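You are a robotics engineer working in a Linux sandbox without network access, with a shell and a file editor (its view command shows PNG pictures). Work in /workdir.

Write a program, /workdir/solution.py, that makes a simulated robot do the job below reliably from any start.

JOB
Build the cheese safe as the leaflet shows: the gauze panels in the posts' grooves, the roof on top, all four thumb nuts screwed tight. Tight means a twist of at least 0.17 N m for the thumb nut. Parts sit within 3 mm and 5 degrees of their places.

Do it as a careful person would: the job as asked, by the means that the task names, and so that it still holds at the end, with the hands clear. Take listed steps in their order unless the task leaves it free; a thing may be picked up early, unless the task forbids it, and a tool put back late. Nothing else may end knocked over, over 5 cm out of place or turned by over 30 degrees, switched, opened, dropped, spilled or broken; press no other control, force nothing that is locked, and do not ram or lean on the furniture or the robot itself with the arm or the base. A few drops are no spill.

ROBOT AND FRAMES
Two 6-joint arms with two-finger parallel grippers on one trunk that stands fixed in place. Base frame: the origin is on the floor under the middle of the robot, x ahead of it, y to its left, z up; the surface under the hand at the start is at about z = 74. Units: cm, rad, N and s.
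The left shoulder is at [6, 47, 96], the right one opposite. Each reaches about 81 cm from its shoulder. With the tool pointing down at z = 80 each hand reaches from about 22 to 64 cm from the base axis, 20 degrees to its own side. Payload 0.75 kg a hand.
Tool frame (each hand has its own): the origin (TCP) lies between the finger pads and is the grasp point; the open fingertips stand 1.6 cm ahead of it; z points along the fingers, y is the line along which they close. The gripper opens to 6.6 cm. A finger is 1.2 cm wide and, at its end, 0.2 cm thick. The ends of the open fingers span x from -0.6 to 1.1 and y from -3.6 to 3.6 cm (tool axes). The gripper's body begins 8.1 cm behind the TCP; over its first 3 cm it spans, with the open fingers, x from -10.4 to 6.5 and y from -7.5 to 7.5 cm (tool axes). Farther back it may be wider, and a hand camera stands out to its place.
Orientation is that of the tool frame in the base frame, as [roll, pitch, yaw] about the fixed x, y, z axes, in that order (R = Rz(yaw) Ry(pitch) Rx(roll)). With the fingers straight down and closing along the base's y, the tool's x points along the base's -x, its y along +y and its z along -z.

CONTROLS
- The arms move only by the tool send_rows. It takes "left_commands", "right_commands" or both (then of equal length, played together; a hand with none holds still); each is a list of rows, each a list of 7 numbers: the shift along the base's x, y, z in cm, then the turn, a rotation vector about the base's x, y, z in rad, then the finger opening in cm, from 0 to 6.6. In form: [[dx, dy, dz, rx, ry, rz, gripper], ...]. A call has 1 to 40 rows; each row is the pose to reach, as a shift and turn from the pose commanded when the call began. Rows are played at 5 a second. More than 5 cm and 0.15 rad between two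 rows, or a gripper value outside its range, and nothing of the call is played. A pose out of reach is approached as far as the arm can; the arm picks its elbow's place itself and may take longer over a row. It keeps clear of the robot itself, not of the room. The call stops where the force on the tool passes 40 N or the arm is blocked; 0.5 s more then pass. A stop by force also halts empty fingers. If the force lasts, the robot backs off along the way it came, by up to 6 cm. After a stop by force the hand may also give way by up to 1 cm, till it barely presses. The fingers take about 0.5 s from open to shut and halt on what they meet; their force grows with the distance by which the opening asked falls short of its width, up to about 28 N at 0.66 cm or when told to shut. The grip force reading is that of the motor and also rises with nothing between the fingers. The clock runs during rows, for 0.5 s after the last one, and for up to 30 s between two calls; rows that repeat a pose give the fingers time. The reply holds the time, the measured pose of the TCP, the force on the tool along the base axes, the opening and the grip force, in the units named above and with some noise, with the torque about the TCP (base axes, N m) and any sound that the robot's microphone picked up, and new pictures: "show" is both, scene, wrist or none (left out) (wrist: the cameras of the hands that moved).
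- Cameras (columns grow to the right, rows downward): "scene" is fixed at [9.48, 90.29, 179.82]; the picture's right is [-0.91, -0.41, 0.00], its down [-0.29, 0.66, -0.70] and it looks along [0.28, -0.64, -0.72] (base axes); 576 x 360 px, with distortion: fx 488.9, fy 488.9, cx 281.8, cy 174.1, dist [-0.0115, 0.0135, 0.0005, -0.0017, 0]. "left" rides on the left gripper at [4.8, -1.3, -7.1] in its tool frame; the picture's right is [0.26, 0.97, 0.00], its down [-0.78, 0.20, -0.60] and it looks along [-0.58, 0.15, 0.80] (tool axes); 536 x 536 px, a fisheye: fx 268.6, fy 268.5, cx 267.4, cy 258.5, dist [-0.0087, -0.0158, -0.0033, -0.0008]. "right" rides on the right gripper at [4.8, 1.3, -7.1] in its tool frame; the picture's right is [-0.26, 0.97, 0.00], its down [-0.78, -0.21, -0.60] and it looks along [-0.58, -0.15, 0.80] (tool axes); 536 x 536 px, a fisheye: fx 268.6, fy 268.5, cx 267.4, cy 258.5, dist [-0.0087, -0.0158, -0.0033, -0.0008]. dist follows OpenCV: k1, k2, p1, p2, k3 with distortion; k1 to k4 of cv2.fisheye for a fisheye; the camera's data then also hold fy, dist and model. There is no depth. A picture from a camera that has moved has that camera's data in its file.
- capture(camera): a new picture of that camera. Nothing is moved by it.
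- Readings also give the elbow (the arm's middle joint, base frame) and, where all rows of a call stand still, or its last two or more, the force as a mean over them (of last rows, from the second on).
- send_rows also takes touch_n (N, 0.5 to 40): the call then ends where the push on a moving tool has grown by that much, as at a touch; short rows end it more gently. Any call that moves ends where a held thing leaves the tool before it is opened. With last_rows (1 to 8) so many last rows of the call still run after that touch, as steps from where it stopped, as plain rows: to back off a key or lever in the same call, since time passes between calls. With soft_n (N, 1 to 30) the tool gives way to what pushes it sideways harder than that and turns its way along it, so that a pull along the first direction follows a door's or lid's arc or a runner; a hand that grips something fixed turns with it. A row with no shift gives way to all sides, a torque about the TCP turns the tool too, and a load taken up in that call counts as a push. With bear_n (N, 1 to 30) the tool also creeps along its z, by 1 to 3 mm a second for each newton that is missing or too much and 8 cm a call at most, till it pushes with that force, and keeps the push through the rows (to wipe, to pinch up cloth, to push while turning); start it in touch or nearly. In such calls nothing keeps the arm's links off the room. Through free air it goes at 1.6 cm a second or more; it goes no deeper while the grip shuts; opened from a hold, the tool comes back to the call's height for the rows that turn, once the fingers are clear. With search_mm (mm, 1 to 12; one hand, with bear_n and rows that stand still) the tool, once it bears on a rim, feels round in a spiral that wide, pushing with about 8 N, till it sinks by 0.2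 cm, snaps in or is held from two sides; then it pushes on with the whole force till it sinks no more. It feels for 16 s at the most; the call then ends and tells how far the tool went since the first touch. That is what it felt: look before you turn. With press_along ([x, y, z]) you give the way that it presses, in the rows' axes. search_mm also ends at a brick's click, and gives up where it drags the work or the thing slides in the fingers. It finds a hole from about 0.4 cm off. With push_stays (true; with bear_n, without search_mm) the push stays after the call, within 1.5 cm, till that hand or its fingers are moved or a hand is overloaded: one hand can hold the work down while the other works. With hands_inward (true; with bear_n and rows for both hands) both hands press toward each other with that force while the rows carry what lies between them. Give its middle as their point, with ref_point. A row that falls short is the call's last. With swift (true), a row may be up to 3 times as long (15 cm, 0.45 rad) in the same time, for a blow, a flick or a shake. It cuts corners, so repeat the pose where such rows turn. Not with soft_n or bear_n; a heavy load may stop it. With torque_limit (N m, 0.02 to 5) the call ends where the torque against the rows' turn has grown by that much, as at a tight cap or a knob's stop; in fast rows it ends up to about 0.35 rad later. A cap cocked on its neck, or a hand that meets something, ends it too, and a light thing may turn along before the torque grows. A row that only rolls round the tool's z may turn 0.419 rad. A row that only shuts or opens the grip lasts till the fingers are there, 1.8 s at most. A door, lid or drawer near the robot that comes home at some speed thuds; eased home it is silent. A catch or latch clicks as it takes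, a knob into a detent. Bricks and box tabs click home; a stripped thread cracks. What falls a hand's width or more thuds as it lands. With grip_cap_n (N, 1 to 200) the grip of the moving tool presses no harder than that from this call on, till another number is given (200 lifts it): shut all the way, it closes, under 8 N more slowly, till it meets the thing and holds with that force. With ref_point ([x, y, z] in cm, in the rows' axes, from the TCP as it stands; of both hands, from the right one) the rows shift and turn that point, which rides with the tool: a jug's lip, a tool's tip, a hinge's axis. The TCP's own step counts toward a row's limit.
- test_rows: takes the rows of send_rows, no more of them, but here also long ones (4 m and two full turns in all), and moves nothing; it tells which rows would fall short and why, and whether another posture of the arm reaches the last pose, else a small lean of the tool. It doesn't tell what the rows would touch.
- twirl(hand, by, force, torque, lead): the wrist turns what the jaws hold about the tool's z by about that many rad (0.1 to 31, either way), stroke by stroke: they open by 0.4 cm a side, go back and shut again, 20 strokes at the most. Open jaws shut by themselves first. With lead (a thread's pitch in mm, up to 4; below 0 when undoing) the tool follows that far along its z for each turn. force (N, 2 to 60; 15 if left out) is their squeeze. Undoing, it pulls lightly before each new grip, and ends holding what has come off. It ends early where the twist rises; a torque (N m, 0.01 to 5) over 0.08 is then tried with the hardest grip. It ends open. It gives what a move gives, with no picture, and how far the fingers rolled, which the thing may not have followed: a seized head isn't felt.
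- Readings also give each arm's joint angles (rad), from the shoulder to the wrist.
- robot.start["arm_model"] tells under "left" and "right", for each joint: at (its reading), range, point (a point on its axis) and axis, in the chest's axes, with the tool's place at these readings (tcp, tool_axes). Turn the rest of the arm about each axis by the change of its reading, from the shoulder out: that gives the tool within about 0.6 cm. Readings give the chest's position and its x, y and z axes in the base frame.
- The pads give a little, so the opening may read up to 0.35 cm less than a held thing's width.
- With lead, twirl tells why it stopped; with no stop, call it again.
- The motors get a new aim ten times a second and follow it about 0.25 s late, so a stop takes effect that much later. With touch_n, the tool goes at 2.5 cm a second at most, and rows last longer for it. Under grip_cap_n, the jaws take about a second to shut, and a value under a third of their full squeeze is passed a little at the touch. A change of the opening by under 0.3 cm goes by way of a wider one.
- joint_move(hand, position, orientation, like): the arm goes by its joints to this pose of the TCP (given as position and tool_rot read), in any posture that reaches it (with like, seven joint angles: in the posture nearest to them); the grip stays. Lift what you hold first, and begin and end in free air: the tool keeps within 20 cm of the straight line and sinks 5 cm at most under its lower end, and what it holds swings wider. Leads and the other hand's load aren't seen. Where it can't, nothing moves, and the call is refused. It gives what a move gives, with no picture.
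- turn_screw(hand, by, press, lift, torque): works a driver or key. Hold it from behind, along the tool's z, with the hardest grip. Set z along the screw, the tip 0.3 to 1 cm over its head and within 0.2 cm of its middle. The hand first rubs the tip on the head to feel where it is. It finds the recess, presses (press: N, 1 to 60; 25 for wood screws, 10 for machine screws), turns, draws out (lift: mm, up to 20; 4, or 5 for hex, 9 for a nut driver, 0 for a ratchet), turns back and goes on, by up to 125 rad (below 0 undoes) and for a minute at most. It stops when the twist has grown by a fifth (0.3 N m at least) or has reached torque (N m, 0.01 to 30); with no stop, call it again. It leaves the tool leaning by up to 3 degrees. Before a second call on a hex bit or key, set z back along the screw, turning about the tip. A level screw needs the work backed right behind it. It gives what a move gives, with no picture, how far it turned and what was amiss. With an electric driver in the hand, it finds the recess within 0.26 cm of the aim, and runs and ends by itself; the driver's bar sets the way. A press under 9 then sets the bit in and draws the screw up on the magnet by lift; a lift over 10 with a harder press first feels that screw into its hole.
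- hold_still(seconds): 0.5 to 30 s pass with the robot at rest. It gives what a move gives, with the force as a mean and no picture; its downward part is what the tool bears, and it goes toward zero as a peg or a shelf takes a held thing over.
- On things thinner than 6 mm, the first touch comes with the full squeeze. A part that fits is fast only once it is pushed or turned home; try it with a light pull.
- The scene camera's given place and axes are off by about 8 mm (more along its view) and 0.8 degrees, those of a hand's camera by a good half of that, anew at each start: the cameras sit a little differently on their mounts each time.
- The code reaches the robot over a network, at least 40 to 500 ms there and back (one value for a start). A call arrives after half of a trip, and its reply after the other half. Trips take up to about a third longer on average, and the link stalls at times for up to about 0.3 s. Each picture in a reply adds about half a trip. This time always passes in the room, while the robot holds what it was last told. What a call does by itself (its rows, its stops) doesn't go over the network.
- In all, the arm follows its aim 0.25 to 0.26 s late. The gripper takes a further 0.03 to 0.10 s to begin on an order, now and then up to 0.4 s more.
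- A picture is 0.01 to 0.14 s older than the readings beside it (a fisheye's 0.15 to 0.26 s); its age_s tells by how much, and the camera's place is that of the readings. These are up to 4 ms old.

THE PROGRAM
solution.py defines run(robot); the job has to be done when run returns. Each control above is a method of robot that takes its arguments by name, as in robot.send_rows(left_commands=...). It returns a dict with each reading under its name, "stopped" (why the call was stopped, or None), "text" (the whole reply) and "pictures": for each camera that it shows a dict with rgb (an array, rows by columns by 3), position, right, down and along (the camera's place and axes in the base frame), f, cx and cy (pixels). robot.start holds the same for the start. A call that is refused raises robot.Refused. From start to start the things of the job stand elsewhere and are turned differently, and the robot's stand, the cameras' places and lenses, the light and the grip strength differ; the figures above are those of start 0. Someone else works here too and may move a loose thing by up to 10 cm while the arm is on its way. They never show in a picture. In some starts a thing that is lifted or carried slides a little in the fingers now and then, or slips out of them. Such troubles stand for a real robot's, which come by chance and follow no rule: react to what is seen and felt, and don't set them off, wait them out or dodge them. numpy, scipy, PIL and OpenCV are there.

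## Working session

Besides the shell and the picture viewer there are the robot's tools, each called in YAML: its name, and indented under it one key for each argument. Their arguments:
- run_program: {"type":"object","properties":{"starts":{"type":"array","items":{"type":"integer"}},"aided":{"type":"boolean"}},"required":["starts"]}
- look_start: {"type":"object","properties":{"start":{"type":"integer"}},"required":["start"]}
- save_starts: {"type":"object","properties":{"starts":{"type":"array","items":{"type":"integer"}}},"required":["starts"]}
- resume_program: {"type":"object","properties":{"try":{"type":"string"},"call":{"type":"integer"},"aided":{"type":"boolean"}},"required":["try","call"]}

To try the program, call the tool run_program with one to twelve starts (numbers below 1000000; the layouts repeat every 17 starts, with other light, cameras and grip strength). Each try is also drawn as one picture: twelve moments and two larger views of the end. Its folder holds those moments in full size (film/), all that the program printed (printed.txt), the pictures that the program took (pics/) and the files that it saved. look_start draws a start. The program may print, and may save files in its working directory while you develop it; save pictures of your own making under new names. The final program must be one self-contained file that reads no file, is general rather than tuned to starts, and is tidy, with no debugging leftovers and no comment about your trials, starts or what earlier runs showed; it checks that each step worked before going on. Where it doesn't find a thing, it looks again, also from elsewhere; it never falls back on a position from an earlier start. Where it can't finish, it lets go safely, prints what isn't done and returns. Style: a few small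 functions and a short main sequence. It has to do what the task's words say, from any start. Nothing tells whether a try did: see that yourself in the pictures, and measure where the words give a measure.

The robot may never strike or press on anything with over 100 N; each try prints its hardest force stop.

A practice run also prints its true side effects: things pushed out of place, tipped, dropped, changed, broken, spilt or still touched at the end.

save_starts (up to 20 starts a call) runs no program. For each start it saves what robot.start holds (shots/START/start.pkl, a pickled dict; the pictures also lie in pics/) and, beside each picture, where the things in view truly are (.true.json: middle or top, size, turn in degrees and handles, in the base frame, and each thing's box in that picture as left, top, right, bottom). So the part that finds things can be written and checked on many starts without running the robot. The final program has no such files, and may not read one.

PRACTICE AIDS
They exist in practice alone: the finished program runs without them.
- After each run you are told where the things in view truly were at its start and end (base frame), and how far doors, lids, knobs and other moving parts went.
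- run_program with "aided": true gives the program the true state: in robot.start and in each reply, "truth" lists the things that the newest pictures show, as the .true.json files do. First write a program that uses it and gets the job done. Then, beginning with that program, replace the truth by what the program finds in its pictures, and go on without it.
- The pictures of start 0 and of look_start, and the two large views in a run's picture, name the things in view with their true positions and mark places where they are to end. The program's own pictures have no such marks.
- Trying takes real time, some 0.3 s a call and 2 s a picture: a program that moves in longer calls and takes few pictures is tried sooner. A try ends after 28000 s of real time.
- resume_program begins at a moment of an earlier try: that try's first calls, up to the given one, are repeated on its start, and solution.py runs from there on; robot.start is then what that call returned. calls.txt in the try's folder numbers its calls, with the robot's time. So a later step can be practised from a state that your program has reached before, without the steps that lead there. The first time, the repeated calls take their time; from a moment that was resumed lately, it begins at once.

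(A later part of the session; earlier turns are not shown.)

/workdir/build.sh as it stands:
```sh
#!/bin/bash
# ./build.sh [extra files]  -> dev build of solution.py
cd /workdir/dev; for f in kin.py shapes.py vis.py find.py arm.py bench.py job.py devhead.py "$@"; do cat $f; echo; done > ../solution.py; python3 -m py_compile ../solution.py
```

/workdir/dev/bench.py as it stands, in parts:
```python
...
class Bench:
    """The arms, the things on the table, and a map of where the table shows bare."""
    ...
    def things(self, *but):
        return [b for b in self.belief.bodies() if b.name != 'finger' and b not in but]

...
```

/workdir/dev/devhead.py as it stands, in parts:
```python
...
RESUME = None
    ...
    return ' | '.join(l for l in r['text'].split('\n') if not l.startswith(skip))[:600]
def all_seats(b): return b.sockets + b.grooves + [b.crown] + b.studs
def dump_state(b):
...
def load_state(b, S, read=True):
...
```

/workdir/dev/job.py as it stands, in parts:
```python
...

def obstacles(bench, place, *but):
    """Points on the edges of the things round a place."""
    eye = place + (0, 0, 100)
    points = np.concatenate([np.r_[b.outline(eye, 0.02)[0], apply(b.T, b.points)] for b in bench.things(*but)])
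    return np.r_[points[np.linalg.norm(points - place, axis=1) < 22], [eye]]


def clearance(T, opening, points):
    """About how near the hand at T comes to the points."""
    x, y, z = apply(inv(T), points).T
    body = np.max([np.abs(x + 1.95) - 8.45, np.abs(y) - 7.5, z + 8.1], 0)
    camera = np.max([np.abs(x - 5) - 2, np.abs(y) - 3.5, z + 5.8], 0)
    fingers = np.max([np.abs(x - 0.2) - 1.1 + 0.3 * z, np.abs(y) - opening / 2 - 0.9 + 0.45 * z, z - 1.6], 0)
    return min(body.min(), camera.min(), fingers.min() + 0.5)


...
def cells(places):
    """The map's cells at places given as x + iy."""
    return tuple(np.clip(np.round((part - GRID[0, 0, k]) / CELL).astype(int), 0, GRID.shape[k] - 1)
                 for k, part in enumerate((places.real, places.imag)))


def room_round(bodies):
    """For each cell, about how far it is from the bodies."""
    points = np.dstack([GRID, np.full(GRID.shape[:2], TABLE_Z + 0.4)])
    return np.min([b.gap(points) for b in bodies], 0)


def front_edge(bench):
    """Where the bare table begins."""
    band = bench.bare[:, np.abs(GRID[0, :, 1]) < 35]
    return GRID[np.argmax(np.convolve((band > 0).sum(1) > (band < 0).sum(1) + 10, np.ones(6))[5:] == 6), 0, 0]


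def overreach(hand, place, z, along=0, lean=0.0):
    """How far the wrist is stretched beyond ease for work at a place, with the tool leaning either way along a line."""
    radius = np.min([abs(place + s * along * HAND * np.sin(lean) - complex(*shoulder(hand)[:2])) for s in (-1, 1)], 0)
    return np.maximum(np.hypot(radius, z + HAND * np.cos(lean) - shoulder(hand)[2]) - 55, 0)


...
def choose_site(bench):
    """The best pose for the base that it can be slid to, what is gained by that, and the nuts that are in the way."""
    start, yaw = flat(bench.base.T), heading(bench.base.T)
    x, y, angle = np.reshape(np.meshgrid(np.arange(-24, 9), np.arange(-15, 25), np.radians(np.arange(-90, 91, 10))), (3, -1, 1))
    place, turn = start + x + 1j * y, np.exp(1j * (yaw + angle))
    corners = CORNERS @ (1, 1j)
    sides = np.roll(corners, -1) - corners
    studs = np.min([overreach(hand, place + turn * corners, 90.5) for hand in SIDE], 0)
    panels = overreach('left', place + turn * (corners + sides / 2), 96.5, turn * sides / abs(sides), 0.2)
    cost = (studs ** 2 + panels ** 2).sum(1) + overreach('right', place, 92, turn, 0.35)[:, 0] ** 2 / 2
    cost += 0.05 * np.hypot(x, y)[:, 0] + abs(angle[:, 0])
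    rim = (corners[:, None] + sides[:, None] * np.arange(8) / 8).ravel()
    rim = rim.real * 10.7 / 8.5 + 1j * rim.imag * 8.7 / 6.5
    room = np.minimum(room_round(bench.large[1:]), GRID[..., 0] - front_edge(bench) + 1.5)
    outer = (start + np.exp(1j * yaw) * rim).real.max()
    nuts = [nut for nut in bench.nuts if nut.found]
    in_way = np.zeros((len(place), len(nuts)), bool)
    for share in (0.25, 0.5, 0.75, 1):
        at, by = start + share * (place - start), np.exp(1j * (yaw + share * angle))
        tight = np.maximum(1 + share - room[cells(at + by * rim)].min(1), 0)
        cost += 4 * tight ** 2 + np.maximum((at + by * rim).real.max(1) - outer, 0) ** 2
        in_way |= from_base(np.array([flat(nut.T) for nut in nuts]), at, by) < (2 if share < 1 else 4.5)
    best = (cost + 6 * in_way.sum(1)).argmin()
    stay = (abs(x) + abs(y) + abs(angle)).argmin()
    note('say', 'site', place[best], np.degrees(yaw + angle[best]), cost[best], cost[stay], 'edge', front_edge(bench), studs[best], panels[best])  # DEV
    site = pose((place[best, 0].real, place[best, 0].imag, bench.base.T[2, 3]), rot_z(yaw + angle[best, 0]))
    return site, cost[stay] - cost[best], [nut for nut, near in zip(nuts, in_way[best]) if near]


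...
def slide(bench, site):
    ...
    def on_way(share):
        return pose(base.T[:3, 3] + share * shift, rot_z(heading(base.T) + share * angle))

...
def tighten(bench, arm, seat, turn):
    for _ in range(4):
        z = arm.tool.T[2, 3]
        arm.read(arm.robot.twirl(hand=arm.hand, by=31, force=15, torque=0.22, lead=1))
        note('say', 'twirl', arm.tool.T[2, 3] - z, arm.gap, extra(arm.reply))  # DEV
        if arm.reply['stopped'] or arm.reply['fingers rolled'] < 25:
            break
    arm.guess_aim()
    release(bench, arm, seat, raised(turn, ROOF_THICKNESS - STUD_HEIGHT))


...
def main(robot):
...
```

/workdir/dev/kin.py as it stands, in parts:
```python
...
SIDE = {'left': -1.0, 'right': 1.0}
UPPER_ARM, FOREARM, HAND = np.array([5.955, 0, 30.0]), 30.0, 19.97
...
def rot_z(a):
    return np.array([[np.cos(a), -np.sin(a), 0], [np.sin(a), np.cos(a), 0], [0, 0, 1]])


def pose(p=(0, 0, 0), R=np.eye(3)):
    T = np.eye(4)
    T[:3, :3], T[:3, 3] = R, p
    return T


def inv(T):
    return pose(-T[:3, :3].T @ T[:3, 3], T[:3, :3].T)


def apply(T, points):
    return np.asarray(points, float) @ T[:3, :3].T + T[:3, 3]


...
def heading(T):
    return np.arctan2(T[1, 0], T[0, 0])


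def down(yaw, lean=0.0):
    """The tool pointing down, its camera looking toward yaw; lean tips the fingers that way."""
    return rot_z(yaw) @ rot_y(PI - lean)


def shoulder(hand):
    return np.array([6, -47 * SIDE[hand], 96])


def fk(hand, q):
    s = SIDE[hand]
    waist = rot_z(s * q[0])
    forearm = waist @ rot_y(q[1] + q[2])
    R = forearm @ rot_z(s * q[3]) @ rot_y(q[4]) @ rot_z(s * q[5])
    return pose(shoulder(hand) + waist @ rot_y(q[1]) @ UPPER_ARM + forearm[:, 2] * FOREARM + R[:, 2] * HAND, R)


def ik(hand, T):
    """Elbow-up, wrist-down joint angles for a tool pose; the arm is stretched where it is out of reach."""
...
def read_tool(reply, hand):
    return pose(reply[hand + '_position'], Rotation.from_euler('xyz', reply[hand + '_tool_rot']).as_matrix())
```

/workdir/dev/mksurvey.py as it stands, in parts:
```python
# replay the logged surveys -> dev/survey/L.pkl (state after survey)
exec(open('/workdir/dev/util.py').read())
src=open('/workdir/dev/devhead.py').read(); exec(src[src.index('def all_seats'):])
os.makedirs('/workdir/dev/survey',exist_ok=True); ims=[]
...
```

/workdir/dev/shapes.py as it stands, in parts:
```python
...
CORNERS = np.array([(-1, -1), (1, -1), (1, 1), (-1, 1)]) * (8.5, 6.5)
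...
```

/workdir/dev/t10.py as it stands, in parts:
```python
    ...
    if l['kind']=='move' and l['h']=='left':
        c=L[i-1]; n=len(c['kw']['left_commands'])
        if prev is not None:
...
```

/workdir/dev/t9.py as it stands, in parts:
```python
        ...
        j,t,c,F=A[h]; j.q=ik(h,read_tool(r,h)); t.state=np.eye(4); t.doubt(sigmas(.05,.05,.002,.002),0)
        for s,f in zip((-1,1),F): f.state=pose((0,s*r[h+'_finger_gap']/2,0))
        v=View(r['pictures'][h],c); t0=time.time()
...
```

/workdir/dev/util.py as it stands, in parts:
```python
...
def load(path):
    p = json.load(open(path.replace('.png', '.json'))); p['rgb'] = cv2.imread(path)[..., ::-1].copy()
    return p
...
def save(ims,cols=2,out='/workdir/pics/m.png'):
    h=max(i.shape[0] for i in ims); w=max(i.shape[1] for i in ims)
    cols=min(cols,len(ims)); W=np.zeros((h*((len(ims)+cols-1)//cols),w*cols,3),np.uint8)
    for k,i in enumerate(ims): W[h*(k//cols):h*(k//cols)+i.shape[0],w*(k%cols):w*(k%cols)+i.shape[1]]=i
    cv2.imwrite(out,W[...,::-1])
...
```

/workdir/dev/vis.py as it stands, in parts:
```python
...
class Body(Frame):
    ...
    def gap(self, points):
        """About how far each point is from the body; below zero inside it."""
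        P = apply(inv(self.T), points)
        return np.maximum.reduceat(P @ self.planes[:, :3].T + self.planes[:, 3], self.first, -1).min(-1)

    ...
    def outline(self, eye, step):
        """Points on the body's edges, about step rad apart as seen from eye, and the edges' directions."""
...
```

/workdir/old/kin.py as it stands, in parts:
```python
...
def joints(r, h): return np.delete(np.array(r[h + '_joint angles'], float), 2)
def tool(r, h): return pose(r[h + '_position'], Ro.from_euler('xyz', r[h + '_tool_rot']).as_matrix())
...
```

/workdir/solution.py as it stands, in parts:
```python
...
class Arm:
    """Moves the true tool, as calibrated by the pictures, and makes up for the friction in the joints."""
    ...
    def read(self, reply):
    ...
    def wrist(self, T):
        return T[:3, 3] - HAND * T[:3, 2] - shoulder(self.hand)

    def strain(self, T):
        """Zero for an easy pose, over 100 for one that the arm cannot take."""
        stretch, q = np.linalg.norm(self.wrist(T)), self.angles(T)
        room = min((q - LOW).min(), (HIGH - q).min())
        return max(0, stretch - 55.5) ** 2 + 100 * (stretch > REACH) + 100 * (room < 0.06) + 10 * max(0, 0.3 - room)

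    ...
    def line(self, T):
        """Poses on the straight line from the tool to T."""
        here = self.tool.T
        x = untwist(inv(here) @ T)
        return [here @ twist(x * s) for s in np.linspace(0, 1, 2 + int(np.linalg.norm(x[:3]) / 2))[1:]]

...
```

```bash
cd /workdir && cat > dev/t15.py <<'EOF'
exec(open('/workdir/dev/util.py').read())
ims=[]
for s in range(17):
    S=pickle.load(open(f'/workdir/dev/survey/{s}.pkl','rb')); b=S['bare'][::-1,::-1]
    im=np.full(b.shape+(3,),128,np.uint8); im[b>0]=(60,90,220); im[b<0]=(240,200,120)
    for x in (20,30): im[-1-int(x/CELL),::4]=(255,0,0)
    cv2.putText(im,str(s),(5,20),0,.7,(0,0,0),2); ims.append(im)
save(ims,4)
EOF
python3 dev/t15.py
```

```text
(no output)
```

View /workdir/pics/m.png

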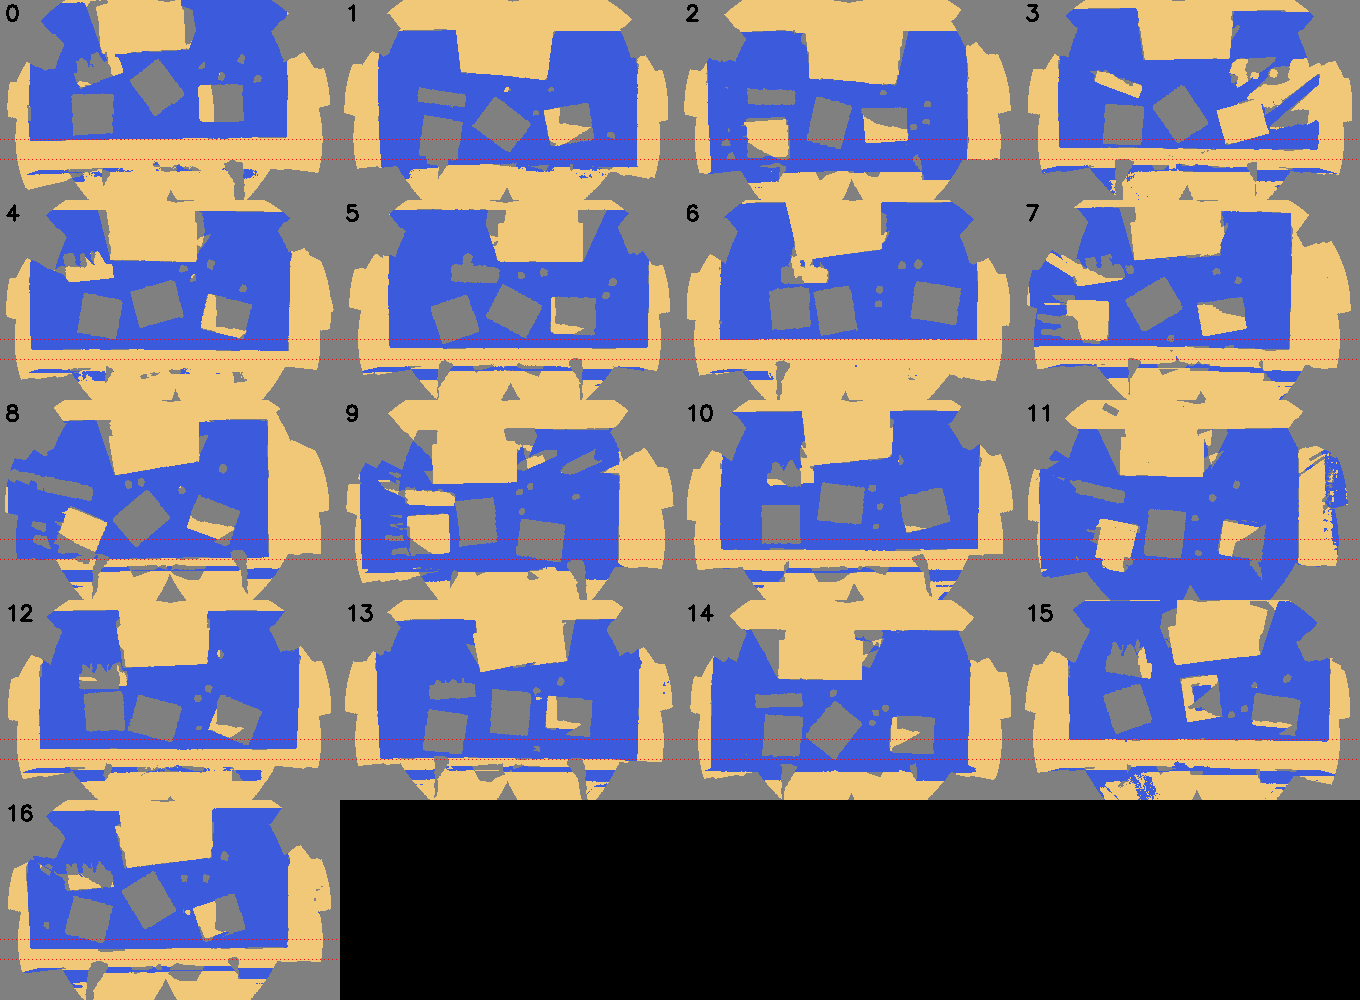

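```bash
cd /workdir && python3 - <<'EOF'
s=open('dev/job.py').read()
a=s.index("def front_edge"); b=s.index("def overreach")
s=s[:a]+'''def front_edge(bench):
    """Where the table begins in front of the base; never close to the robot's stand."""
    x, band = GRID[:, 0, 0], bench.bare[:, np.abs(GRID[0, :, 1] - 8) < 22]
    beyond = (x < bench.base.T[0, 3] - 9) & (3 * (band > 0).sum(1) < (band < 0).sum(1))
    return np.max(x[beyond] + CELL, initial=19)


'''+s[b:]
open('dev/job.py','w').write(s)
EOF
cat > dev/dry.py <<'EOF'
# kinematic dry run of the job from the stored surveys: no pictures, perfect moves; reports near-collisions
exec(open('/workdir/dev/util.py').read())
src=open('/workdir/dev/devhead.py').read(); exec(src[src.index('def all_seats'):]); exec(src[src.index('def fmt'):src.index('def say')])
VERB='-v' in sys.argv
def extra(r): return ''
class Fake:
    def __init__(s,start): s.start=start; s.r=dict(start,pictures=None); s.t=0; s.calls=0; s.worst=(9,''); s.nv=0
    def put(s,h,T):
        s.r=dict(s.r); s.r[h+'_position']=T[:3,3]; s.r[h+'_tool_rot']=Rotation.from_matrix(T[:3,:3]).as_euler('xyz')
    def send_rows(s,**kw):
        for h in SIDE:
            rows=kw.get(h+'_commands')
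            if not rows: continue
            A=bench.arms[h=='right']; T0=read_tool(s.r,h); rows=np.array(rows); assert len(rows)<=40
            pts=obstacles(bench,T0[:3,3],A.held) if 0 else np.concatenate([np.r_[b.outline(np.array([40,0,170.]),.015)[0]] for b in bench.things(A.held)])
            for r in rows:
                T=pose(T0[:3,3]+r[:3],Rotation.from_rotvec(r[3:6]).as_matrix()@T0[:3,:3]); Tt=fk(h,ik(h,T)+A.joints.state)@A.tool.state
                x,y,z=apply(inv(Tt),pts).T
                c=min(np.max([np.abs(x+1.95)-8.45,np.abs(y)-7.5,z+8.1],0).min(),np.max([np.abs(x-5)-2,np.abs(y)-3.5,z+5.8],0).min())
                if c<s.worst[0]: s.worst=(round(c,1),'hand %s c%d %s'%(h,s.calls,A.held and A.held.name))
                if A.held and len(rows)>12 and kw.get('show'):
                    P=apply(Tt@A.held.state@inv(A.held.T),A.held.outline(np.array([40,0,170.]),.01)[0])
                    c=min(b.gap(P).min() for b in bench.things(A.held))
                    if c<min(s.worst[0],.7) and np.linalg.norm(r[:3])>1.5: s.worst=(round(c,1),'load %s c%d'%(A.held.name,s.calls))
            s.put(h,T); s.r[h+'_finger_gap']=rows[-1,6] or s.width; s.t+=len(rows)*.2+.7; s.calls+=1
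        return s.r
    def twirl(s,**kw): return dict(s.r,**{'fingers rolled':3})
def note(kind,*a):
    if kind=='say':
        if a[0]=='route': rb.width=dict(post=2.3,panel=.5,roof=1.8,nut=2.25)[a[1]]; line.append('%s%s%.0f%s:%.0f'%(a[1][:2],a[3][0].upper(),a[5],'' if a[-1] else '*',a[2]))
        if a[0]=='slide': rb.width=1.36; line.append('slide%s%.2f:%.0f'%(a[3][0].upper(),a[2],a[1]))
        if a[0]=='site': line.append('(%.0f,%.0f,%.0f c%.0f e%.0f)'%(a[1][0].real,a[1][0].imag,a[2][0],a[3],a[6]))
        if VERB: print(rb.calls,*map(fmt,a))
    if kind=='resume':
        global bench; bench=a[0]; load_state(bench,pickle.load(open(f'/workdir/dev/survey/{L}.pkl','rb')),False)
        for A in bench.arms: rb.put(A.hand,fk(A.hand,A.joints.q))
        for A in bench.arms: A.read(rb.r); A.guess_aim()
        return True
Arm.play=lambda s,q:np.zeros((2,6))
def nolook(s,arm,wanted=None): rb.nv+=1; return None,s.things()
Bench.look=nolook
for L in [int(a) for a in sys.argv[1:] if a!='-v']:
    rb=Fake(pickle.load(open(f'/workdir/shots/{L}/start.pkl','rb'))); line=[]; t0=time.time(); main(rb)
    print(L,' '.join(line),'| t%.0f c%d v%d'%(rb.t,rb.calls,rb.nv),rb.worst,'%.0fs'%(time.time()-t0),flush=True)
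EOF
python3 dev/dry.py 0 -v 2>&1 | cut -c1-250 | tail -80
```

```text
0 site [38.591+12.369j] [87.517] 70.48 1121.21 edge 30.50 [4.936 0.    0.    0.   ] [0.    0.    0.    0.193]
0 slide 161.92 1.00 right [-8.378 -8.02   0.803]
Not done: the base cannot be reached
0 (39,12,88 c70 e30) slideR1.00:162 | t7 c2 v0 (9, '') 1s
```

```bash
cd /workdir && cat > /tmp/d.py <<'EOF'
import sys; sys.argv=['x']
exec(open('/workdir/dev/dry.py').read())
L=0; rb=Fake(pickle.load(open(f'/workdir/shots/{L}/start.pkl','rb'))); line=[]; b=Bench(rb); note('resume',b)
print(b.base.T, [a.joints.state for a in b.arms])
for c in CORNERS:
    p=apply(b.base.T,np.r_[c,.8]); T=pose(p,down(0)); print(p,[(a.strain(T),np.linalg.norm(a.wrist(T))) for a in b.arms], clearance(T,2.5,obstacles(b,p,b.base)))
EOF
python3 /tmp/d.py
```

```text
[[ 0.793 -0.609 -0.    55.591]
 [ 0.609  0.793 -0.     6.369]
 [ 0.     0.     1.    75.988]
 [ 0.     0.     0.     1.   ]] [array([-0.027, -0.004,  0.001,  0.039,  0.032,  0.008]), array([ 0.01 , -0.001,  0.011, -0.004, -0.038, -0.03 ])]
[52.807 -3.963 76.786] [(np.float64(169.2006066848931), np.float64(69.2006066848931)), (np.float64(163.58975826813204), np.float64(63.58975826813205))] -30.399999999999977
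[66.291  6.39  76.789] [(np.float64(172.69660359094692), np.float64(72.69660359094692)), (np.float64(180.53612512783857), np.float64(80.53612512783857))] -30.399999999999988
[58.374 16.701 76.79 ] [(np.float64(160.5117374134729), np.float64(60.5117374134729)), (np.float64(182.47099471848315), np.float64(82.47099471848314))] -30.399999999999984
[44.89   6.348 76.787] [(np.float64(1.4360085499642685), np.float64(56.263648625867596)), (np.float64(166.02313894271214), np.float64(66.02313894271214))] -30.399999999999984
```

```bash
cd /workdir && python3 - <<'EOF'
s=open('dev/job.py').read()
s=s.replace("return np.r_[points[np.linalg.norm(points - place, axis=1) < 22], [eye]]","return points[np.linalg.norm(points - place, axis=1) < 24]")
s=s.replace("return min(body.min(), camera.min(), fingers.min() + 0.5)","return np.min([body, camera, fingers + 0.5], initial=9)")
s=s.replace("""def obstacles(bench, place, *but):
    \"\"\"Points on the edges of the things round a place.\"\"\"""","""def obstacles(bench, place, *but):
    \"\"\"Points on the edges of the things round a place.\"\"\"""")
open('dev/job.py','w').write(s)
EOF
(python3 dev/dry.py 0 1 2 3 4 5 6 7 > /tmp/a.txt 2>&1 & python3 dev/dry.py 8 9 10 11 12 13 14 15 16 > /tmp/b.txt 2>&1; wait); cat /tmp/a.txt /tmp/b.txt | cut -c1-600
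```

```text
Not done: the nut cannot be reached
0 (39,12,88 c70 e30) slideL1.00:1 (39,12,88 c67 e30) poL12:5 poL12:2 poL24:5 poL36:9 paL10:2 paL0:1 paL0:1 paL0:1 roR40:17 nuR40:125 | t247 c90 v29 (np.float64(0.3), 'load panel c47') 3s
1 (32,6,72 c1 e19) slideR1.00:0 (32,6,72 c0 e19) poL24:5 poL0:1 poL0:1 poL0:0 paL10:2 paL10:2 paL0:1 paL0:1 roR20:3 nuR0:7 nuR40*:34 nuL0:7 nuR15*:23 nuL0:7 nuR15*:23 nuL0:7 | t388 c152 v50 (np.float64(0.3), 'load panel c48') 5s
2 (30,7,-96 c2 e19) slideL1.00:0 (30,7,-96 c0 e19) poL12:2 poL0:1 poL0:1 poL0:1 paL10:2 paL0:1 paL0:1 paL0:1 roR20:3 nuR0:7 nuR0:7 nuR0*:23 nuL0:7 nuR0*:23 nuL0:7 | t369 c141 v47 (np.float64(0.3), 'load panel c47') 5s
3 (36,7,74 c22 e26) slideL1.00:0 (36,7,74 c24 e26) poL24:6 poL0:1 poL0:1 poL0:0 paL10:3 paL10:4 paL0:1 paL0:1 roR30:6 nuR0:43 nuR15*:23 nuL0:7 nuR0:7 nuR15*:23 nuL0:7 | t377 c142 v47 (np.float64(0.3), 'load panel c47') 4s
4 (36,7,-105 c17 e25) slideL1.00:0 (36,7,-105 c16 e25) poL24:21 poL12:5 poL12:4 poL24:4 paL10:3 paL10:4 paL0:1 paL0:1 roR20:6 nuR30*:52 nuR0:31 nuR40*:45 nuL0:7 nuR30*:31 nuL0:7 nuR15*:23 nuL0:7 | t427 c160 v53 (np.float64(0.3), 'load panel c47') 5s
5 (35,4,82 c45 e26) slideR1.00:0 (35,4,82 c55 e26) poL24*:23 poR0:1 poL24*:24 poL0:2 poL36:16 poL36:29 paL20:12 paL10:7 paL0:1 paL0:1 roR20:3 nuR40*:43 nuR0:7 nuR30*:28 nuR0:7 nuR0*:22 nuL0:7 nuR0*:22 nuL0:7 | t448 c178 v59 (np.float64(0.3), 'load panel c68') 6s
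Not done: the roof cannot be reached
6 (40,11,0 c129 e30) slideL1.00:1 (40,11,0 c152 e30) poL12*:23 poL24:4 poL24:7 poL24:13 poL36:9 paL10:3 paL10:2 paL0:1 paL0:1 roR20:167 | t228 c89 v29 (np.float64(0.3), 'load panel c56') 3s
7 (35,12,-91 c33 e26) nuL0:1 (35,12,-91 c33 e26) slideL1.00:0 (35,12,-91 c29 e26) poL12:2 poL0:1 poL12:3 poL12:1 paL0:1 paL0:1 paL0:1 paL0:1 roR40:11 nuR30*:39 nuL0:16 nuL0:7 nuL15*:27 nuL0:7 nuR15*:25 nuL0:7 | t421 c157 v53 (np.float64(0.3), 'load panel c55') 5s
8 (31,7,-101 c2 e20) slideL1.00:0 (31,7,-101 c1 e20) poL12:3 poL0:1 poL0:1 poL0:0 paL10:2 paL0:1 paL0:1 paL0:1 roR20:3 nuR30*:29 nuR0:8 nuL30*:27 nuL0:7 nuL0:19 nuR30*:27 nuL0:7 | t403 c149 v50 (np.float64(0.3), 'load panel c47') 5s
9 (31,8,76 c4 e19) slideL1.00:0 (31,8,76 c2 e19) poL12:2 poL0:1 poL0:1 poL0:0 paL0:1 paL0:1 paL0:1 paL0:1 roR20:3 nuR0:20 nuR30*:28 nuL0:7 nuR30*:27 nuL0:7 nuR15*:23 nuL0:7 | t394 c151 v50 (np.float64(0.3), 'load panel c47') 5s
10 (36,7,74 c18 e25) slideL1.00:0 (35,7,84 c20 e25) poL24:19 poL0:3 poL24:5 poL24:4 paL10:4 paL10:5 paL0:1 paL0:1 roR20:4 nuR0:20 nuR15*:25 nuL0:7 nuR0:7 nuR40*:33 nuL0:7 | t377 c142 v47 (np.float64(0.3), 'load panel c47') 4s
11 (32,8,54 c11 e19) slideL1.00:0 (32,8,54 c3 e19) poL12:2 poL0:1 poL0:1 poL0:0 paL10:2 paL0:1 paL0:1 paL0:1 roR20:4 nuR40*:47 nuL0:17 nuR15*:23 nuL0:7 nuR40*:33 nuL0:7 nuR15*:23 nuL0:7 | t428 c161 v53 (np.float64(0.3), 'load panel c47') 5s
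12 (36,7,75 c20 e26) slideR1.00:0 (36,7,75 c20 e26) poL24:13 poL0:1 poL0:2 poL12:1 paL10:3 paL10:4 paL0:1 paL0:1 roR30:6 nuR0:17 nuR0:8 nuR15*:23 nuL0:7 nuR40*:41 nuL0:7 | t369 c142 v47 (np.float64(0.3), 'load panel c48') 4s
13 (33,7,74 c3 e21) slideL1.00:0 (33,7,74 c1 e21) poL12:5 poL0:1 poL0:1 poL12:2 paL10:2 paL10:2 paL0:1 paL0:1 roR20:3 nuR0:7 nuR0:7 nuR15*:23 nuL0:7 nuR15*:23 nuL0:7 | t365 c141 v47 (np.float64(0.3), 'load panel c47') 4s
14 (32,7,-108 c1 e19) slideL1.00:0 (32,7,-108 c0 e19) poL12:4 poL0:1 poL0:1 poL0:0 paL10:2 paL10:2 paL0:1 paL0:1 roR20:3 nuR30*:34 nuR0:12 nuR0:7 nuL30*:29 nuL0:7 nuR15*:23 nuL0:7 | t387 c149 v50 (np.float64(0.3), 'load panel c47') 5s
Not done: the nut cannot be reached
15 (39,6,87 c81 e30) slideL1.00:1 (39,6,87 c77 e30) poL24*:26 poR12:4 poL24*:24 poL12:2 poL24:7 poL24:7 paL20:13 paL10:7 paL0:1 paL0:1 roR30:7 nuR15:109 | t292 c110 v35 (np.float64(0.3), 'load panel c67') 4s
16 (35,8,81 c25 e26) slideL1.00:0 (35,8,81 c27 e26) poL12:9 poL0:1 poL0:0 poL12:1 paL10:2 paL10:2 paL0:1 paL0:1 roR30:6 nuR30*:68 nuR0:45 nuR30*:32 nuL0:7 nuR15*:25 nuL0:7 nuR40*:34 nuL0:7 | t423 c160 v53 (np.float64(0.3), 'load panel c47') 4s
```

```bash
cd /workdir && python3 - <<'EOF'
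s=open('dev/job.py').read()
s=s.replace('''    """How far the wrist is stretched beyond ease for work at a place, with the tool leaning either way along a line."""''','''    """The cost of the stretch for work at a place, with the tool leaning either way along a line."""''')
s=s.replace('''    return np.maximum(np.hypot(radius, z + HAND * np.cos(lean) - shoulder(hand)[2]) - 55, 0)''','''    stretch = np.hypot(radius, z + HAND * np.cos(lean) - shoulder(hand)[2])
    return np.maximum(stretch - 55, 0) ** 2 + 30 * np.maximum(stretch - 58, 0) ** 2''')
s=s.replace('''    cost = (studs ** 2 + panels ** 2).sum(1) + overreach('right', place, 92, turn, 0.35)[:, 0] ** 2 / 2
''','''    roof = np.min([overreach('right', place, 91.5, turn, lean) + 25 * lean for lean in (0.35, 0.52, 0.7)], 0)
    inside = (place + turn * corners).real.min(1) - front_edge(bench)
    cost = (studs + panels).sum(1) + roof[:, 0] + np.maximum(3.5 - inside, 0) ** 2 / 2 + 30 * np.maximum(0.5 - inside, 0) ** 2
''')
s=s.replace("room = np.minimum(room_round(bench.large[1:]), GRID[..., 0] - front_edge(bench) + 1.5)\n    outer = ","room, outer = room_round(bench.large[1:]), ")
open('dev/job.py','w').write(s)
s=open('dev/dry.py').read()
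s=s.replace("min(s.worst[0],.7)","min(s.worst[0],.15)")
open('dev/dry.py','w').write(s)
EOF
cat > dry.sh <<'EOF'
cd /workdir; (python3 dev/dry.py 0 1 2 3 4 5 6 7 > /tmp/a.txt 2>&1 & python3 dev/dry.py 8 9 10 11 12 13 14 15 16 > /tmp/b.txt 2>&1; wait); cat /tmp/a.txt /tmp/b.txt | sed 's/np.float64//' | cut -c1-600
EOF
bash dry.sh
```

```text
0 (38,13,88 c57 e30) slideL1.00:1 (37,13,88 c35 e29) slideL1.00:0 (36,13,88 c30 e28) poL12:4 poL12:2 poL24:5 poL36:9 paL0:1 paL0:1 paL0:1 paL0:1 roR40:15 nuR40*:47 nuL0:16 nuR30*:27 nuL0:7 nuR30*:28 nuL0:7 nuR30*:27 nuL0:7 | t446 c167 v55 ((1.1), 'hand right c98 nut') 7s
1 (32,6,72 c9 e19) slideR1.00:0 (32,6,72 c9 e19) poL24:5 poL0:1 poL0:1 poL0:0 paL10:2 paL10:2 paL0:1 paL0:1 roR20:3 nuR0:7 nuR40*:34 nuL0:7 nuR15*:23 nuL0:7 nuR15*:23 nuL0:7 | t388 c152 v50 ((1.5), 'hand right c91 None') 6s
2 (30,7,-96 c11 e19) slideL1.00:0 (30,7,-96 c9 e19) poL12:2 poL0:1 poL0:1 poL0:1 paL10:2 paL0:1 paL0:1 paL0:1 roR20:3 nuR0:7 nuR0:7 nuR0*:23 nuL0:7 nuR0*:23 nuL0:7 | t369 c141 v47 ((1.7), 'hand left c4 None') 5s
3 (34,6,74 c22 e26) slideR1.00:0 (34,6,74 c21 e26) poL24:5 poL0:1 poL0:1 poL0:0 paL10:3 paL10:2 paL0:1 paL0:1 roR20:3 nuR15*:31 nuR0:14 nuR0:12 nuR15*:23 nuL0:7 nuR15*:23 nuL0:7 | t398 c151 v50 ((1.7), 'hand left c60 None') 6s
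4 (34,7,-105 c18 e25) slideL1.00:0 (34,7,-105 c17 e25) poL12:16 poL12:5 poL12:4 poL24:4 paL10:2 paL10:2 paL0:1 paL0:1 roR20:3 nuR30*:39 nuR0:18 nuR40*:44 nuL0:7 nuR30*:31 nuL0:7 nuR15*:23 nuL0:7 | t425 c160 v53 ((1.7), 'hand left c59 None') 4s
5 (34,5,82 c60 e26) slideR1.00:0 (34,5,82 c67 e26) poL24*:23 poR0:1 poL24*:23 poL0:1 poL36:18 poL36:29 paL20:7 paL10:2 paL0:1 paL0:1 roR20:3 nuR40*:43 nuR0:7 nuR30*:28 nuR0:7 nuR0*:22 nuL0:7 nuR0*:22 nuL0:7 | t450 c178 v59 ((0.8), 'hand left c52 post') 5s
6 (37,14,90 c126 e30) slideL1.00:0 (36,6,80 c73 e28) slideL1.00:0 (36,6,80 c34 e27) poL12*:20 poR12:1 poL12:14 poL24:7 poL36:9 paL20:6 paL10:4 paL0:1 paL0:1 roR20:4 nuR0:13 nuR0:21 nuR30*:28 nuL0:7 nuR30*:27 nuL0:7 | t416 c158 v52 ((1.0), 'hand left c67 None') 6s
7 (34,14,-91 c25 e26) nuR15:3 (34,14,-91 c25 e26) slideL1.00:0 (34,14,-91 c21 e25) poL0:1 poL0:1 poL12:3 poL12:1 paL0:1 paL0:1 paL0:1 paL0:1 roR40:11 nuR30*:28 nuL0:7 nuR30*:29 nuL0:7 nuL15*:27 nuL0:7 nuR30*:27 nuL0:7 | t449 c168 v56 ((1.8), 'hand right c96 None') 6s
8 (32,7,-111 c11 e20) slideL1.00:0 (32,7,-111 c9 e20) poL24:5 poL0:1 poL0:1 poL0:0 paL10:2 paL10:2 paL0:1 paL0:1 roR20:3 nuR30*:34 nuR0:14 nuL15*:28 nuL0:7 nuL0:19 nuR30*:27 nuL0:7 | t406 c149 v50 ((1.7), 'hand left c59 None') 7s
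9 (30,8,76 c12 e19) slideL1.00:0 (30,8,76 c11 e19) poL12:2 poL0:1 poL0:1 poL0:0 paL0:1 paL0:1 paL0:1 paL0:1 roR20:3 nuR0:10 nuR30*:28 nuL0:7 nuR30*:27 nuL0:7 nuR15*:23 nuL0:7 | t395 c151 v50 ((1.3), 'hand right c92 nut') 6s
10 (34,7,74 c19 e25) slideL1.00:0 (34,7,74 c18 e25) poL12:14 poL12:2 poL12:4 poL24:4 paL10:2 paL10:2 paL0:1 paL0:1 roR20:3 nuR30*:36 nuR0:15 nuR0:7 nuR15*:25 nuL0:7 nuR40*:33 nuL0:7 | t384 c149 v50 ((1.7), 'hand left c59 None') 5s
11 (30,9,64 c13 e19) slideL1.00:0 (30,9,64 c12 e19) poL0:2 poL0:1 poL0:1 poL0:0 paL0:1 paL0:1 paL0:1 paL0:1 roR20:3 nuR40*:36 nuL0:10 nuR30*:32 nuL0:7 nuR0:13 nuR15*:23 nuL0:7 | t402 c151 v50 ((1.0), 'hand right c108 None') 5s
12 (34,6,75 c20 e26) slideR1.00:0 (34,6,75 c19 e26) poL24:11 poL0:1 poL0:2 poL12:1 paL10:3 paL10:2 paL0:1 paL0:1 roR20:3 nuR0:8 nuR0:8 nuR15*:23 nuL0:7 nuR40*:41 nuL0:7 | t376 c143 v47 ((0.9), 'hand left c10 None') 4s
13 (33,7,74 c11 e21) slideL1.00:0 (33,7,74 c9 e21) poL12:5 poL0:1 poL0:1 poL12:2 paL10:2 paL10:2 paL0:1 paL0:1 roR20:3 nuR0:7 nuR0:7 nuR15*:23 nuL0:7 nuR15*:23 nuL0:7 | t365 c141 v47 ((1.6), 'hand right c90 None') 4s
14 (32,7,-108 c10 e19) slideL1.00:0 (32,7,-108 c9 e19) poL12:4 poL0:1 poL0:1 poL0:0 paL10:2 paL10:2 paL0:1 paL0:1 roR20:3 nuR30*:34 nuR0:12 nuR0:7 nuL30*:29 nuL0:7 nuR15*:23 nuL0:7 | t387 c149 v50 ((1.7), 'hand right c91 None') 5s
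15 (38,14,87 c86 e30) slideL1.00:1 (38,6,77 c101 e29) slideL1.00:0 (38,6,77 c61 e29) poL24*:23 poR12:1 poL24*:23 poL0:1 poL24:7 poL24:7 paL20:6 paL10:10 paL0:1 paL0:1 roR20:6 nuR0:17 nuR0:7 nuR15*:23 nuL0:7 nuR15*:23 nuL0:7 | t438 c167 v55 ((1.0), 'hand left c76 None') 5s
16 (33,13,91 c24 e26) slideL1.00:0 (33,13,91 c20 e24) poL0:1 poL0:1 poL0:0 poL12:2 paL0:1 paL0:1 paL0:1 paL0:1 roR40:11 nuR30*:29 nuL0:8 nuR30*:32 nuL0:7 nuR30*:27 nuL0:7 nuR40*:34 nuL0:7 | t428 c161 v53 ((1.8), 'hand right c87 None') 4s
```

```bash
cd /workdir && python3 - <<'EOF'
s=open('dev/job.py').read()
s=s.replace('''    """Where the table begins in front of the base; never close to the robot's stand."""
    x, band = GRID[:, 0, 0], bench.bare[:, np.abs(GRID[0, :, 1] - 8) < 22]
    beyond = (x < bench.base.T[0, 3] - 9) & (3 * (band > 0).sum(1) < (band < 0).sum(1))
''','''    """Where the table begins, but never close to the robot's stand."""
    x, band = GRID[:, 0, 0], bench.bare[:, np.abs(GRID[0, :, 1] - 5) < 35]
    beyond = (x < 40) & (8 * (band > 0).sum(1) < (band < 0).sum(1))
''')
s=s.replace('''        tight = np.maximum(1 + share - room[cells(at + by * rim)].min(1), 0)
        cost += 4 * tight ** 2 + ''','''        least = room[cells(at + by * rim)].min(1)
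        cost += 4 * np.maximum(1 + share - least, 0) ** 2 + 150 * (least < 0.2) + ''')
open('dev/job.py','w').write(s)
EOF
bash dry.sh | cut -c1-330
```

```text
0 (39,14,78 c46 e30) slideL1.00:1 (39,14,78 c44 e30) poL12:4 poL12:4 poL24:5 poL36:9 paL0:1 paL0:1 paL0:1 paL0:1 roR40:23 nuR40*:48 nuL0:17 nuR30*:27 nuL0:7 nuR30*:29 nuL0:7 nuR30*:27 nuL0:7 | t426 c162 v53 ((1.1), 'hand right c93 nut') 7s
1 (32,6,72 c9 e19) slideR1.00:0 (32,6,72 c9 e19) poL24:5 poL0:1 poL0:1 poL0:0 paL10:2 paL10:2 paL0:1 paL0:1 roR20:3 nuR0:7 nuR40*:34 nuL0:7 nuR15*:23 nuL0:7 nuR15*:23 nuL0:7 | t388 c152 v50 ((1.5), 'hand right c91 None') 5s
2 (30,7,-96 c11 e19) slideL1.00:0 (30,7,-96 c9 e19) poL12:2 poL0:1 poL0:1 poL0:1 paL10:2 paL0:1 paL0:1 paL0:1 roR20:3 nuR0:7 nuR0:7 nuR0*:23 nuL0:7 nuR0*:23 nuL0:7 | t369 c141 v47 ((1.7), 'hand left c4 None') 5s
3 (34,6,74 c22 e26) slideR1.00:0 (34,6,74 c21 e26) poL24:5 poL0:1 poL0:1 poL0:0 paL10:3 paL10:2 paL0:1 paL0:1 roR20:3 nuR15*:31 nuR0:14 nuR0:12 nuR15*:23 nuL0:7 nuR15*:23 nuL0:7 | t398 c151 v50 ((1.7), 'hand left c60 None') 6s
4 (34,7,-105 c18 e25) slideL1.00:0 (34,7,-105 c17 e25) poL12:16 poL12:5 poL12:4 poL24:4 paL10:2 paL10:2 paL0:1 paL0:1 roR20:3 nuR30*:39 nuR0:18 nuR40*:44 nuL0:7 nuR30*:31 nuL0:7 nuR15*:23 nuL0:7 | t425 c160 v53 ((1.7), 'hand left c59 None') 6s
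5 (34,5,82 c60 e26) slideR1.00:0 (34,5,82 c69 e26) poL24*:23 poR0:1 poL24*:23 poL0:1 poL36:18 poL36:29 paL20:7 paL10:2 paL0:1 paL0:1 roR20:3 nuR40*:43 nuR0:7 nuR30*:28 nuR0:7 nuR0*:22 nuL0:7 nuR0*:22 nuL0:7 | t450 c178 v59 ((0.8), 'hand left c52 post') 7s
6 (38,5,80 c233 e30) slideR1.00:1 (38,6,80 c142 e30) slideR1.00:0 (38,6,80 c142 e30) poL12*:21 poR12:2 poL36:15 poL24:7 poL36:9 paL20:7 paL10:9 paL0:1 paL0:1 roR30:7 nuR0:25 nuR0:21 nuR30*:28 nuL0:7 nuR30*:27 nuL0:7 | t414 c159 v52 ((1.0), 'hand left c68 None') 7s
7 (34,14,-91 c24 e26) nuR15:3 (34,14,-91 c24 e26) slideL1.00:0 (34,14,-91 c23 e26) poL0:1 poL0:1 poL12:3 poL12:1 paL0:1 paL0:1 paL0:1 paL0:1 roR40:11 nuR30*:28 nuL0:7 nuR30*:29 nuL0:7 nuL15*:27 nuL0:7 nuR30*:27 nuL0:7 | t449 c168 v56 ((1.8), 'hand right c96 None') 8s
8 (32,7,-111 c11 e20) slideL1.00:0 (32,7,-111 c9 e20) poL24:5 poL0:1 poL0:1 poL0:0 paL10:2 paL10:2 paL0:1 paL0:1 roR20:3 nuR30*:34 nuR0:14 nuL15*:28 nuL0:7 nuL0:19 nuR30*:27 nuL0:7 | t406 c149 v50 ((1.7), 'hand left c59 None') 6s
9 (30,8,76 c12 e19) slideL1.00:0 (30,8,76 c11 e19) poL12:2 poL0:1 poL0:1 poL0:0 paL0:1 paL0:1 paL0:1 paL0:1 roR20:3 nuR0:10 nuR30*:28 nuL0:7 nuR30*:27 nuL0:7 nuR15*:23 nuL0:7 | t395 c151 v50 ((1.3), 'hand right c92 nut') 5s
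10 (34,7,74 c16 e24) slideL1.00:0 (34,7,74 c15 e24) poL12:14 poL12:2 poL12:4 poL24:4 paL10:2 paL10:2 paL0:1 paL0:1 roR20:3 nuR30*:36 nuR0:15 nuR0:7 nuR15*:25 nuL0:7 nuR40*:33 nuL0:7 | t384 c149 v50 ((1.7), 'hand left c59 None') 6s
11 (30,9,64 c13 e19) slideL1.00:0 (30,9,64 c12 e19) poL0:2 poL0:1 poL0:1 poL0:0 paL0:1 paL0:1 paL0:1 paL0:1 roR20:3 nuR40*:36 nuL0:10 nuR30*:32 nuL0:7 nuR0:13 nuR15*:23 nuL0:7 | t402 c151 v50 ((1.0), 'hand right c108 None') 5s
12 (34,6,75 c20 e26) slideR1.00:0 (34,6,75 c19 e26) poL24:11 poL0:1 poL0:2 poL12:1 paL10:3 paL10:2 paL0:1 paL0:1 roR20:3 nuR0:8 nuR0:8 nuR15*:23 nuL0:7 nuR40*:41 nuL0:7 | t376 c143 v47 ((0.9), 'hand left c10 None') 5s
13 (32,7,74 c11 e20) slideL1.00:0 (32,7,74 c9 e20) poL12:3 poL0:1 poL0:1 poL12:2 paL10:2 paL0:1 paL0:1 paL0:1 roR20:3 nuR0:7 nuR0:7 nuR15*:23 nuL0:7 nuR15*:23 nuL0:7 | t367 c141 v47 ((1.9), 'hand left c9 None') 5s
14 (32,7,-108 c10 e19) slideL1.00:0 (32,7,-108 c9 e19) poL12:4 poL0:1 poL0:1 poL0:0 paL10:2 paL10:2 paL0:1 paL0:1 roR20:3 nuR30*:34 nuR0:12 nuR0:7 nuL30*:29 nuL0:7 nuR15*:23 nuL0:7 | t387 c149 v50 ((1.7), 'hand right c91 None') 6s
15 (38,6,77 c109 e30) slideR1.00:1 (38,6,77 c108 e30) poL24*:23 poR12:1 poL24*:23 poL0:1 poL24:7 poL24:7 paL20:6 paL10:10 paL0:1 paL0:1 roR20:6 nuR0:17 nuR0:7 nuR15*:23 nuL0:7 nuR15*:23 nuL0:7 | t424 c162 v53 ((1.0), 'hand left c71 None') 7s
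16 (33,13,91 c24 e26) slideL1.00:0 (33,13,91 c22 e26) poL0:1 poL0:1 poL0:0 poL12:2 paL0:1 paL0:1 paL0:1 paL0:1 roR40:11 nuR30*:29 nuL0:8 nuR30*:32 nuL0:7 nuR30*:27 nuL0:7 nuR40*:34 nuL0:7 | t428 c161 v53 ((1.8), 'hand right c87 None') 6s
```

```bash
cd /workdir && python3 - <<'EOF'
s=open('dev/job.py').read()
s=s.replace("for share in (0.25, 0.5, 0.75, 1):\n        at, by = start + share * (place - start), np.exp(1j * (yaw + share * angle))","for share in (0.3, 0.5, 0.7, 0.85, 1):\n        at, by = start + share * (place - start), np.exp(1j * (yaw + share ** 2 * angle))")
s=s.replace("rot_z(heading(base.T) + share * angle))","rot_z(heading(base.T) + share ** 2 * angle))")
s=s.replace("150 * (least < 0.2)","150 * (least < 0.1)")
open('dev/job.py','w').write(s)
EOF
python3 dev/dry.py 6 15 5 | cut -c1-300; ./build.sh
```

```text
6 (38,5,80 c232 e30) slideR1.00:1 (38,6,80 c142 e30) slideR1.00:0 (38,6,80 c142 e30) poL12*:21 poR12:2 poL36:15 poL24:7 poL36:9 paL20:7 paL10:9 paL0:1 paL0:1 roR30:7 nuR0:25 nuR0:21 nuR30*:28 nuL0:7 nuR30*:27 nuL0:7 | t414 c159 v52 (np.float64(1.0), 'hand left c68 None') 6s
15 (38,6,77 c110 e30) slideR1.00:1 (38,6,77 c109 e30) poL24*:23 poR12:1 poL24*:23 poL0:1 poL24:7 poL24:7 paL20:6 paL10:10 paL0:1 paL0:1 roR20:6 nuR0:17 nuR0:7 nuR15*:23 nuL0:7 nuR15*:23 nuL0:7 | t424 c162 v53 (np.float64(1.0), 'hand left c71 None') 5s
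5 (34,5,82 c73 e26) slideR1.00:0 (34,5,82 c77 e26) poL24*:23 poR0:1 poL24*:23 poL0:1 poL36:18 poL36:29 paL20:7 paL10:2 paL0:1 paL0:1 roR20:3 nuR40*:43 nuR0:7 nuR30*:28 nuR0:7 nuR0*:22 nuL0:7 nuR0*:22 nuL0:7 | t451 c178 v59 (np.float64(0.8), 'hand left c52 post') 6s
```

run_program:
  starts: [52]
  aided: true

```text
start 52: the program crashed; ended at 67 s after 16 calls; force stops 0; side effects: none; picture: runs/014_start52/film.png
truly, at the start (base frame, cm): cheese safe base middle [36.6, 3.5, 75.0], turned -128.0 degrees; corner post middle [51.5, 40.9, 81.0], turned -98.0 degrees; corner post middle [50.7, 35.5, 81.0], turned -98.0 degrees; corner post middle [49.9, 30.0, 81.0], turned -98.0 degrees; corner post middle [49.1, 24.6, 81.0], turned -98.0 degrees; short gauze panel middle [23.8, 34.9, 79.3], turned -101.0 degrees; long gauze panel middle [28.5, 34.0, 79.3], turned -101.0 degrees; short gauze panel middle [33.2, 33.1, 79.3], turned -101.0 degrees; long gauze panel middle [37.9, 32.2, 79.3], turned -101.0 degrees; cheese safe roof middle [37.0, -29.9, 75.9], turned -80.0 degrees; thumb nut middle [31.8, -50.8, 74.6], turned 3.0 degrees; thumb nut middle [42.4, -13.5, 74.6], turned 29.0 degrees; thumb nut middle [54.0, 0.6, 74.6], turned -80.0 degrees; thumb nut middle [53.9, -21.3, 74.6], turned -25.0 degrees; panel holder middle [30.9, 33.6, 75.1], turned -101.0 degrees; post holder middle [50.3, 32.8, 75.0], turned -98.0 degrees
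truly, at the end (base frame, cm): cheese safe base middle [33.5, 4.4, 75.0], turned -120.0 degrees; corner post middle [51.5, 40.9, 81.0], turned -98.0 degrees; corner post middle [50.7, 35.5, 81.0], turned -98.0 degrees; corner post middle [49.9, 30.0, 81.0], turned -98.0 degrees; corner post middle [49.1, 24.6, 81.0], turned -98.0 degrees; short gauze panel middle [23.8, 34.9, 79.3], turned -101.0 degrees; long gauze panel middle [28.5, 34.0, 79.3], turned -101.0 degrees; short gauze panel middle [33.2, 33.1, 79.3], turned -101.0 degrees; long gauze panel middle [37.9, 32.2, 79.3], turned -101.0 degrees; cheese safe roof middle [37.0, -29.9, 75.9], turned -80.0 degrees; thumb nut middle [31.8, -50.8, 74.6], turned 3.0 degrees; thumb nut middle [42.4, -13.5, 74.6], turned 29.0 degrees; thumb nut middle [54.0, 0.6, 74.6], turned -80.0 degrees; thumb nut middle [53.9, -21.3, 74.6], turned -25.0 degrees; panel holder middle [30.9, 33.6, 75.1], turned -101.0 degrees; post holder middle [50.3, 32.8, 75.0], turned -98.0 degrees
Not done: no smooth way for the right arm
calls 16 clock 66 real 113 in calls 86
Traceback (most recent call last):
  File "solution.py", line 1253, in run
    try: main(robot)
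         ~~~~^^^^^^^
  File "solution.py", line 1206, in main
    bench.park(arm)
    ~~~~~~~~~~^^^^^
  File "solution.py", line 868, in park
    arm.move(*arm.way(rest, self.top() + 5))
    ~~~~~~~~^^^^^^^^^^^^^^^^^^^^^^^^^^^^^^^^
  File "solution.py", line 682, in move
    aims, way = self.course([np.clip(self.angles(T), LOW + 0.03, HIGH - 0.03) for T in poses], speed)
                ~~~~~~~~~~~^^^^^^^^^^^^^^^^^^^^^^^^^^^^^^^^^^^^^^^^^^^^^^^^^^^^^^^^^^^^^^^^^^^^^^^^^^
  File "solution.py", line 677, in course
    raise Failure('no smooth way for the %s arm' % self.hand)
<run_path>.Failure: no smooth way for the right arm
```

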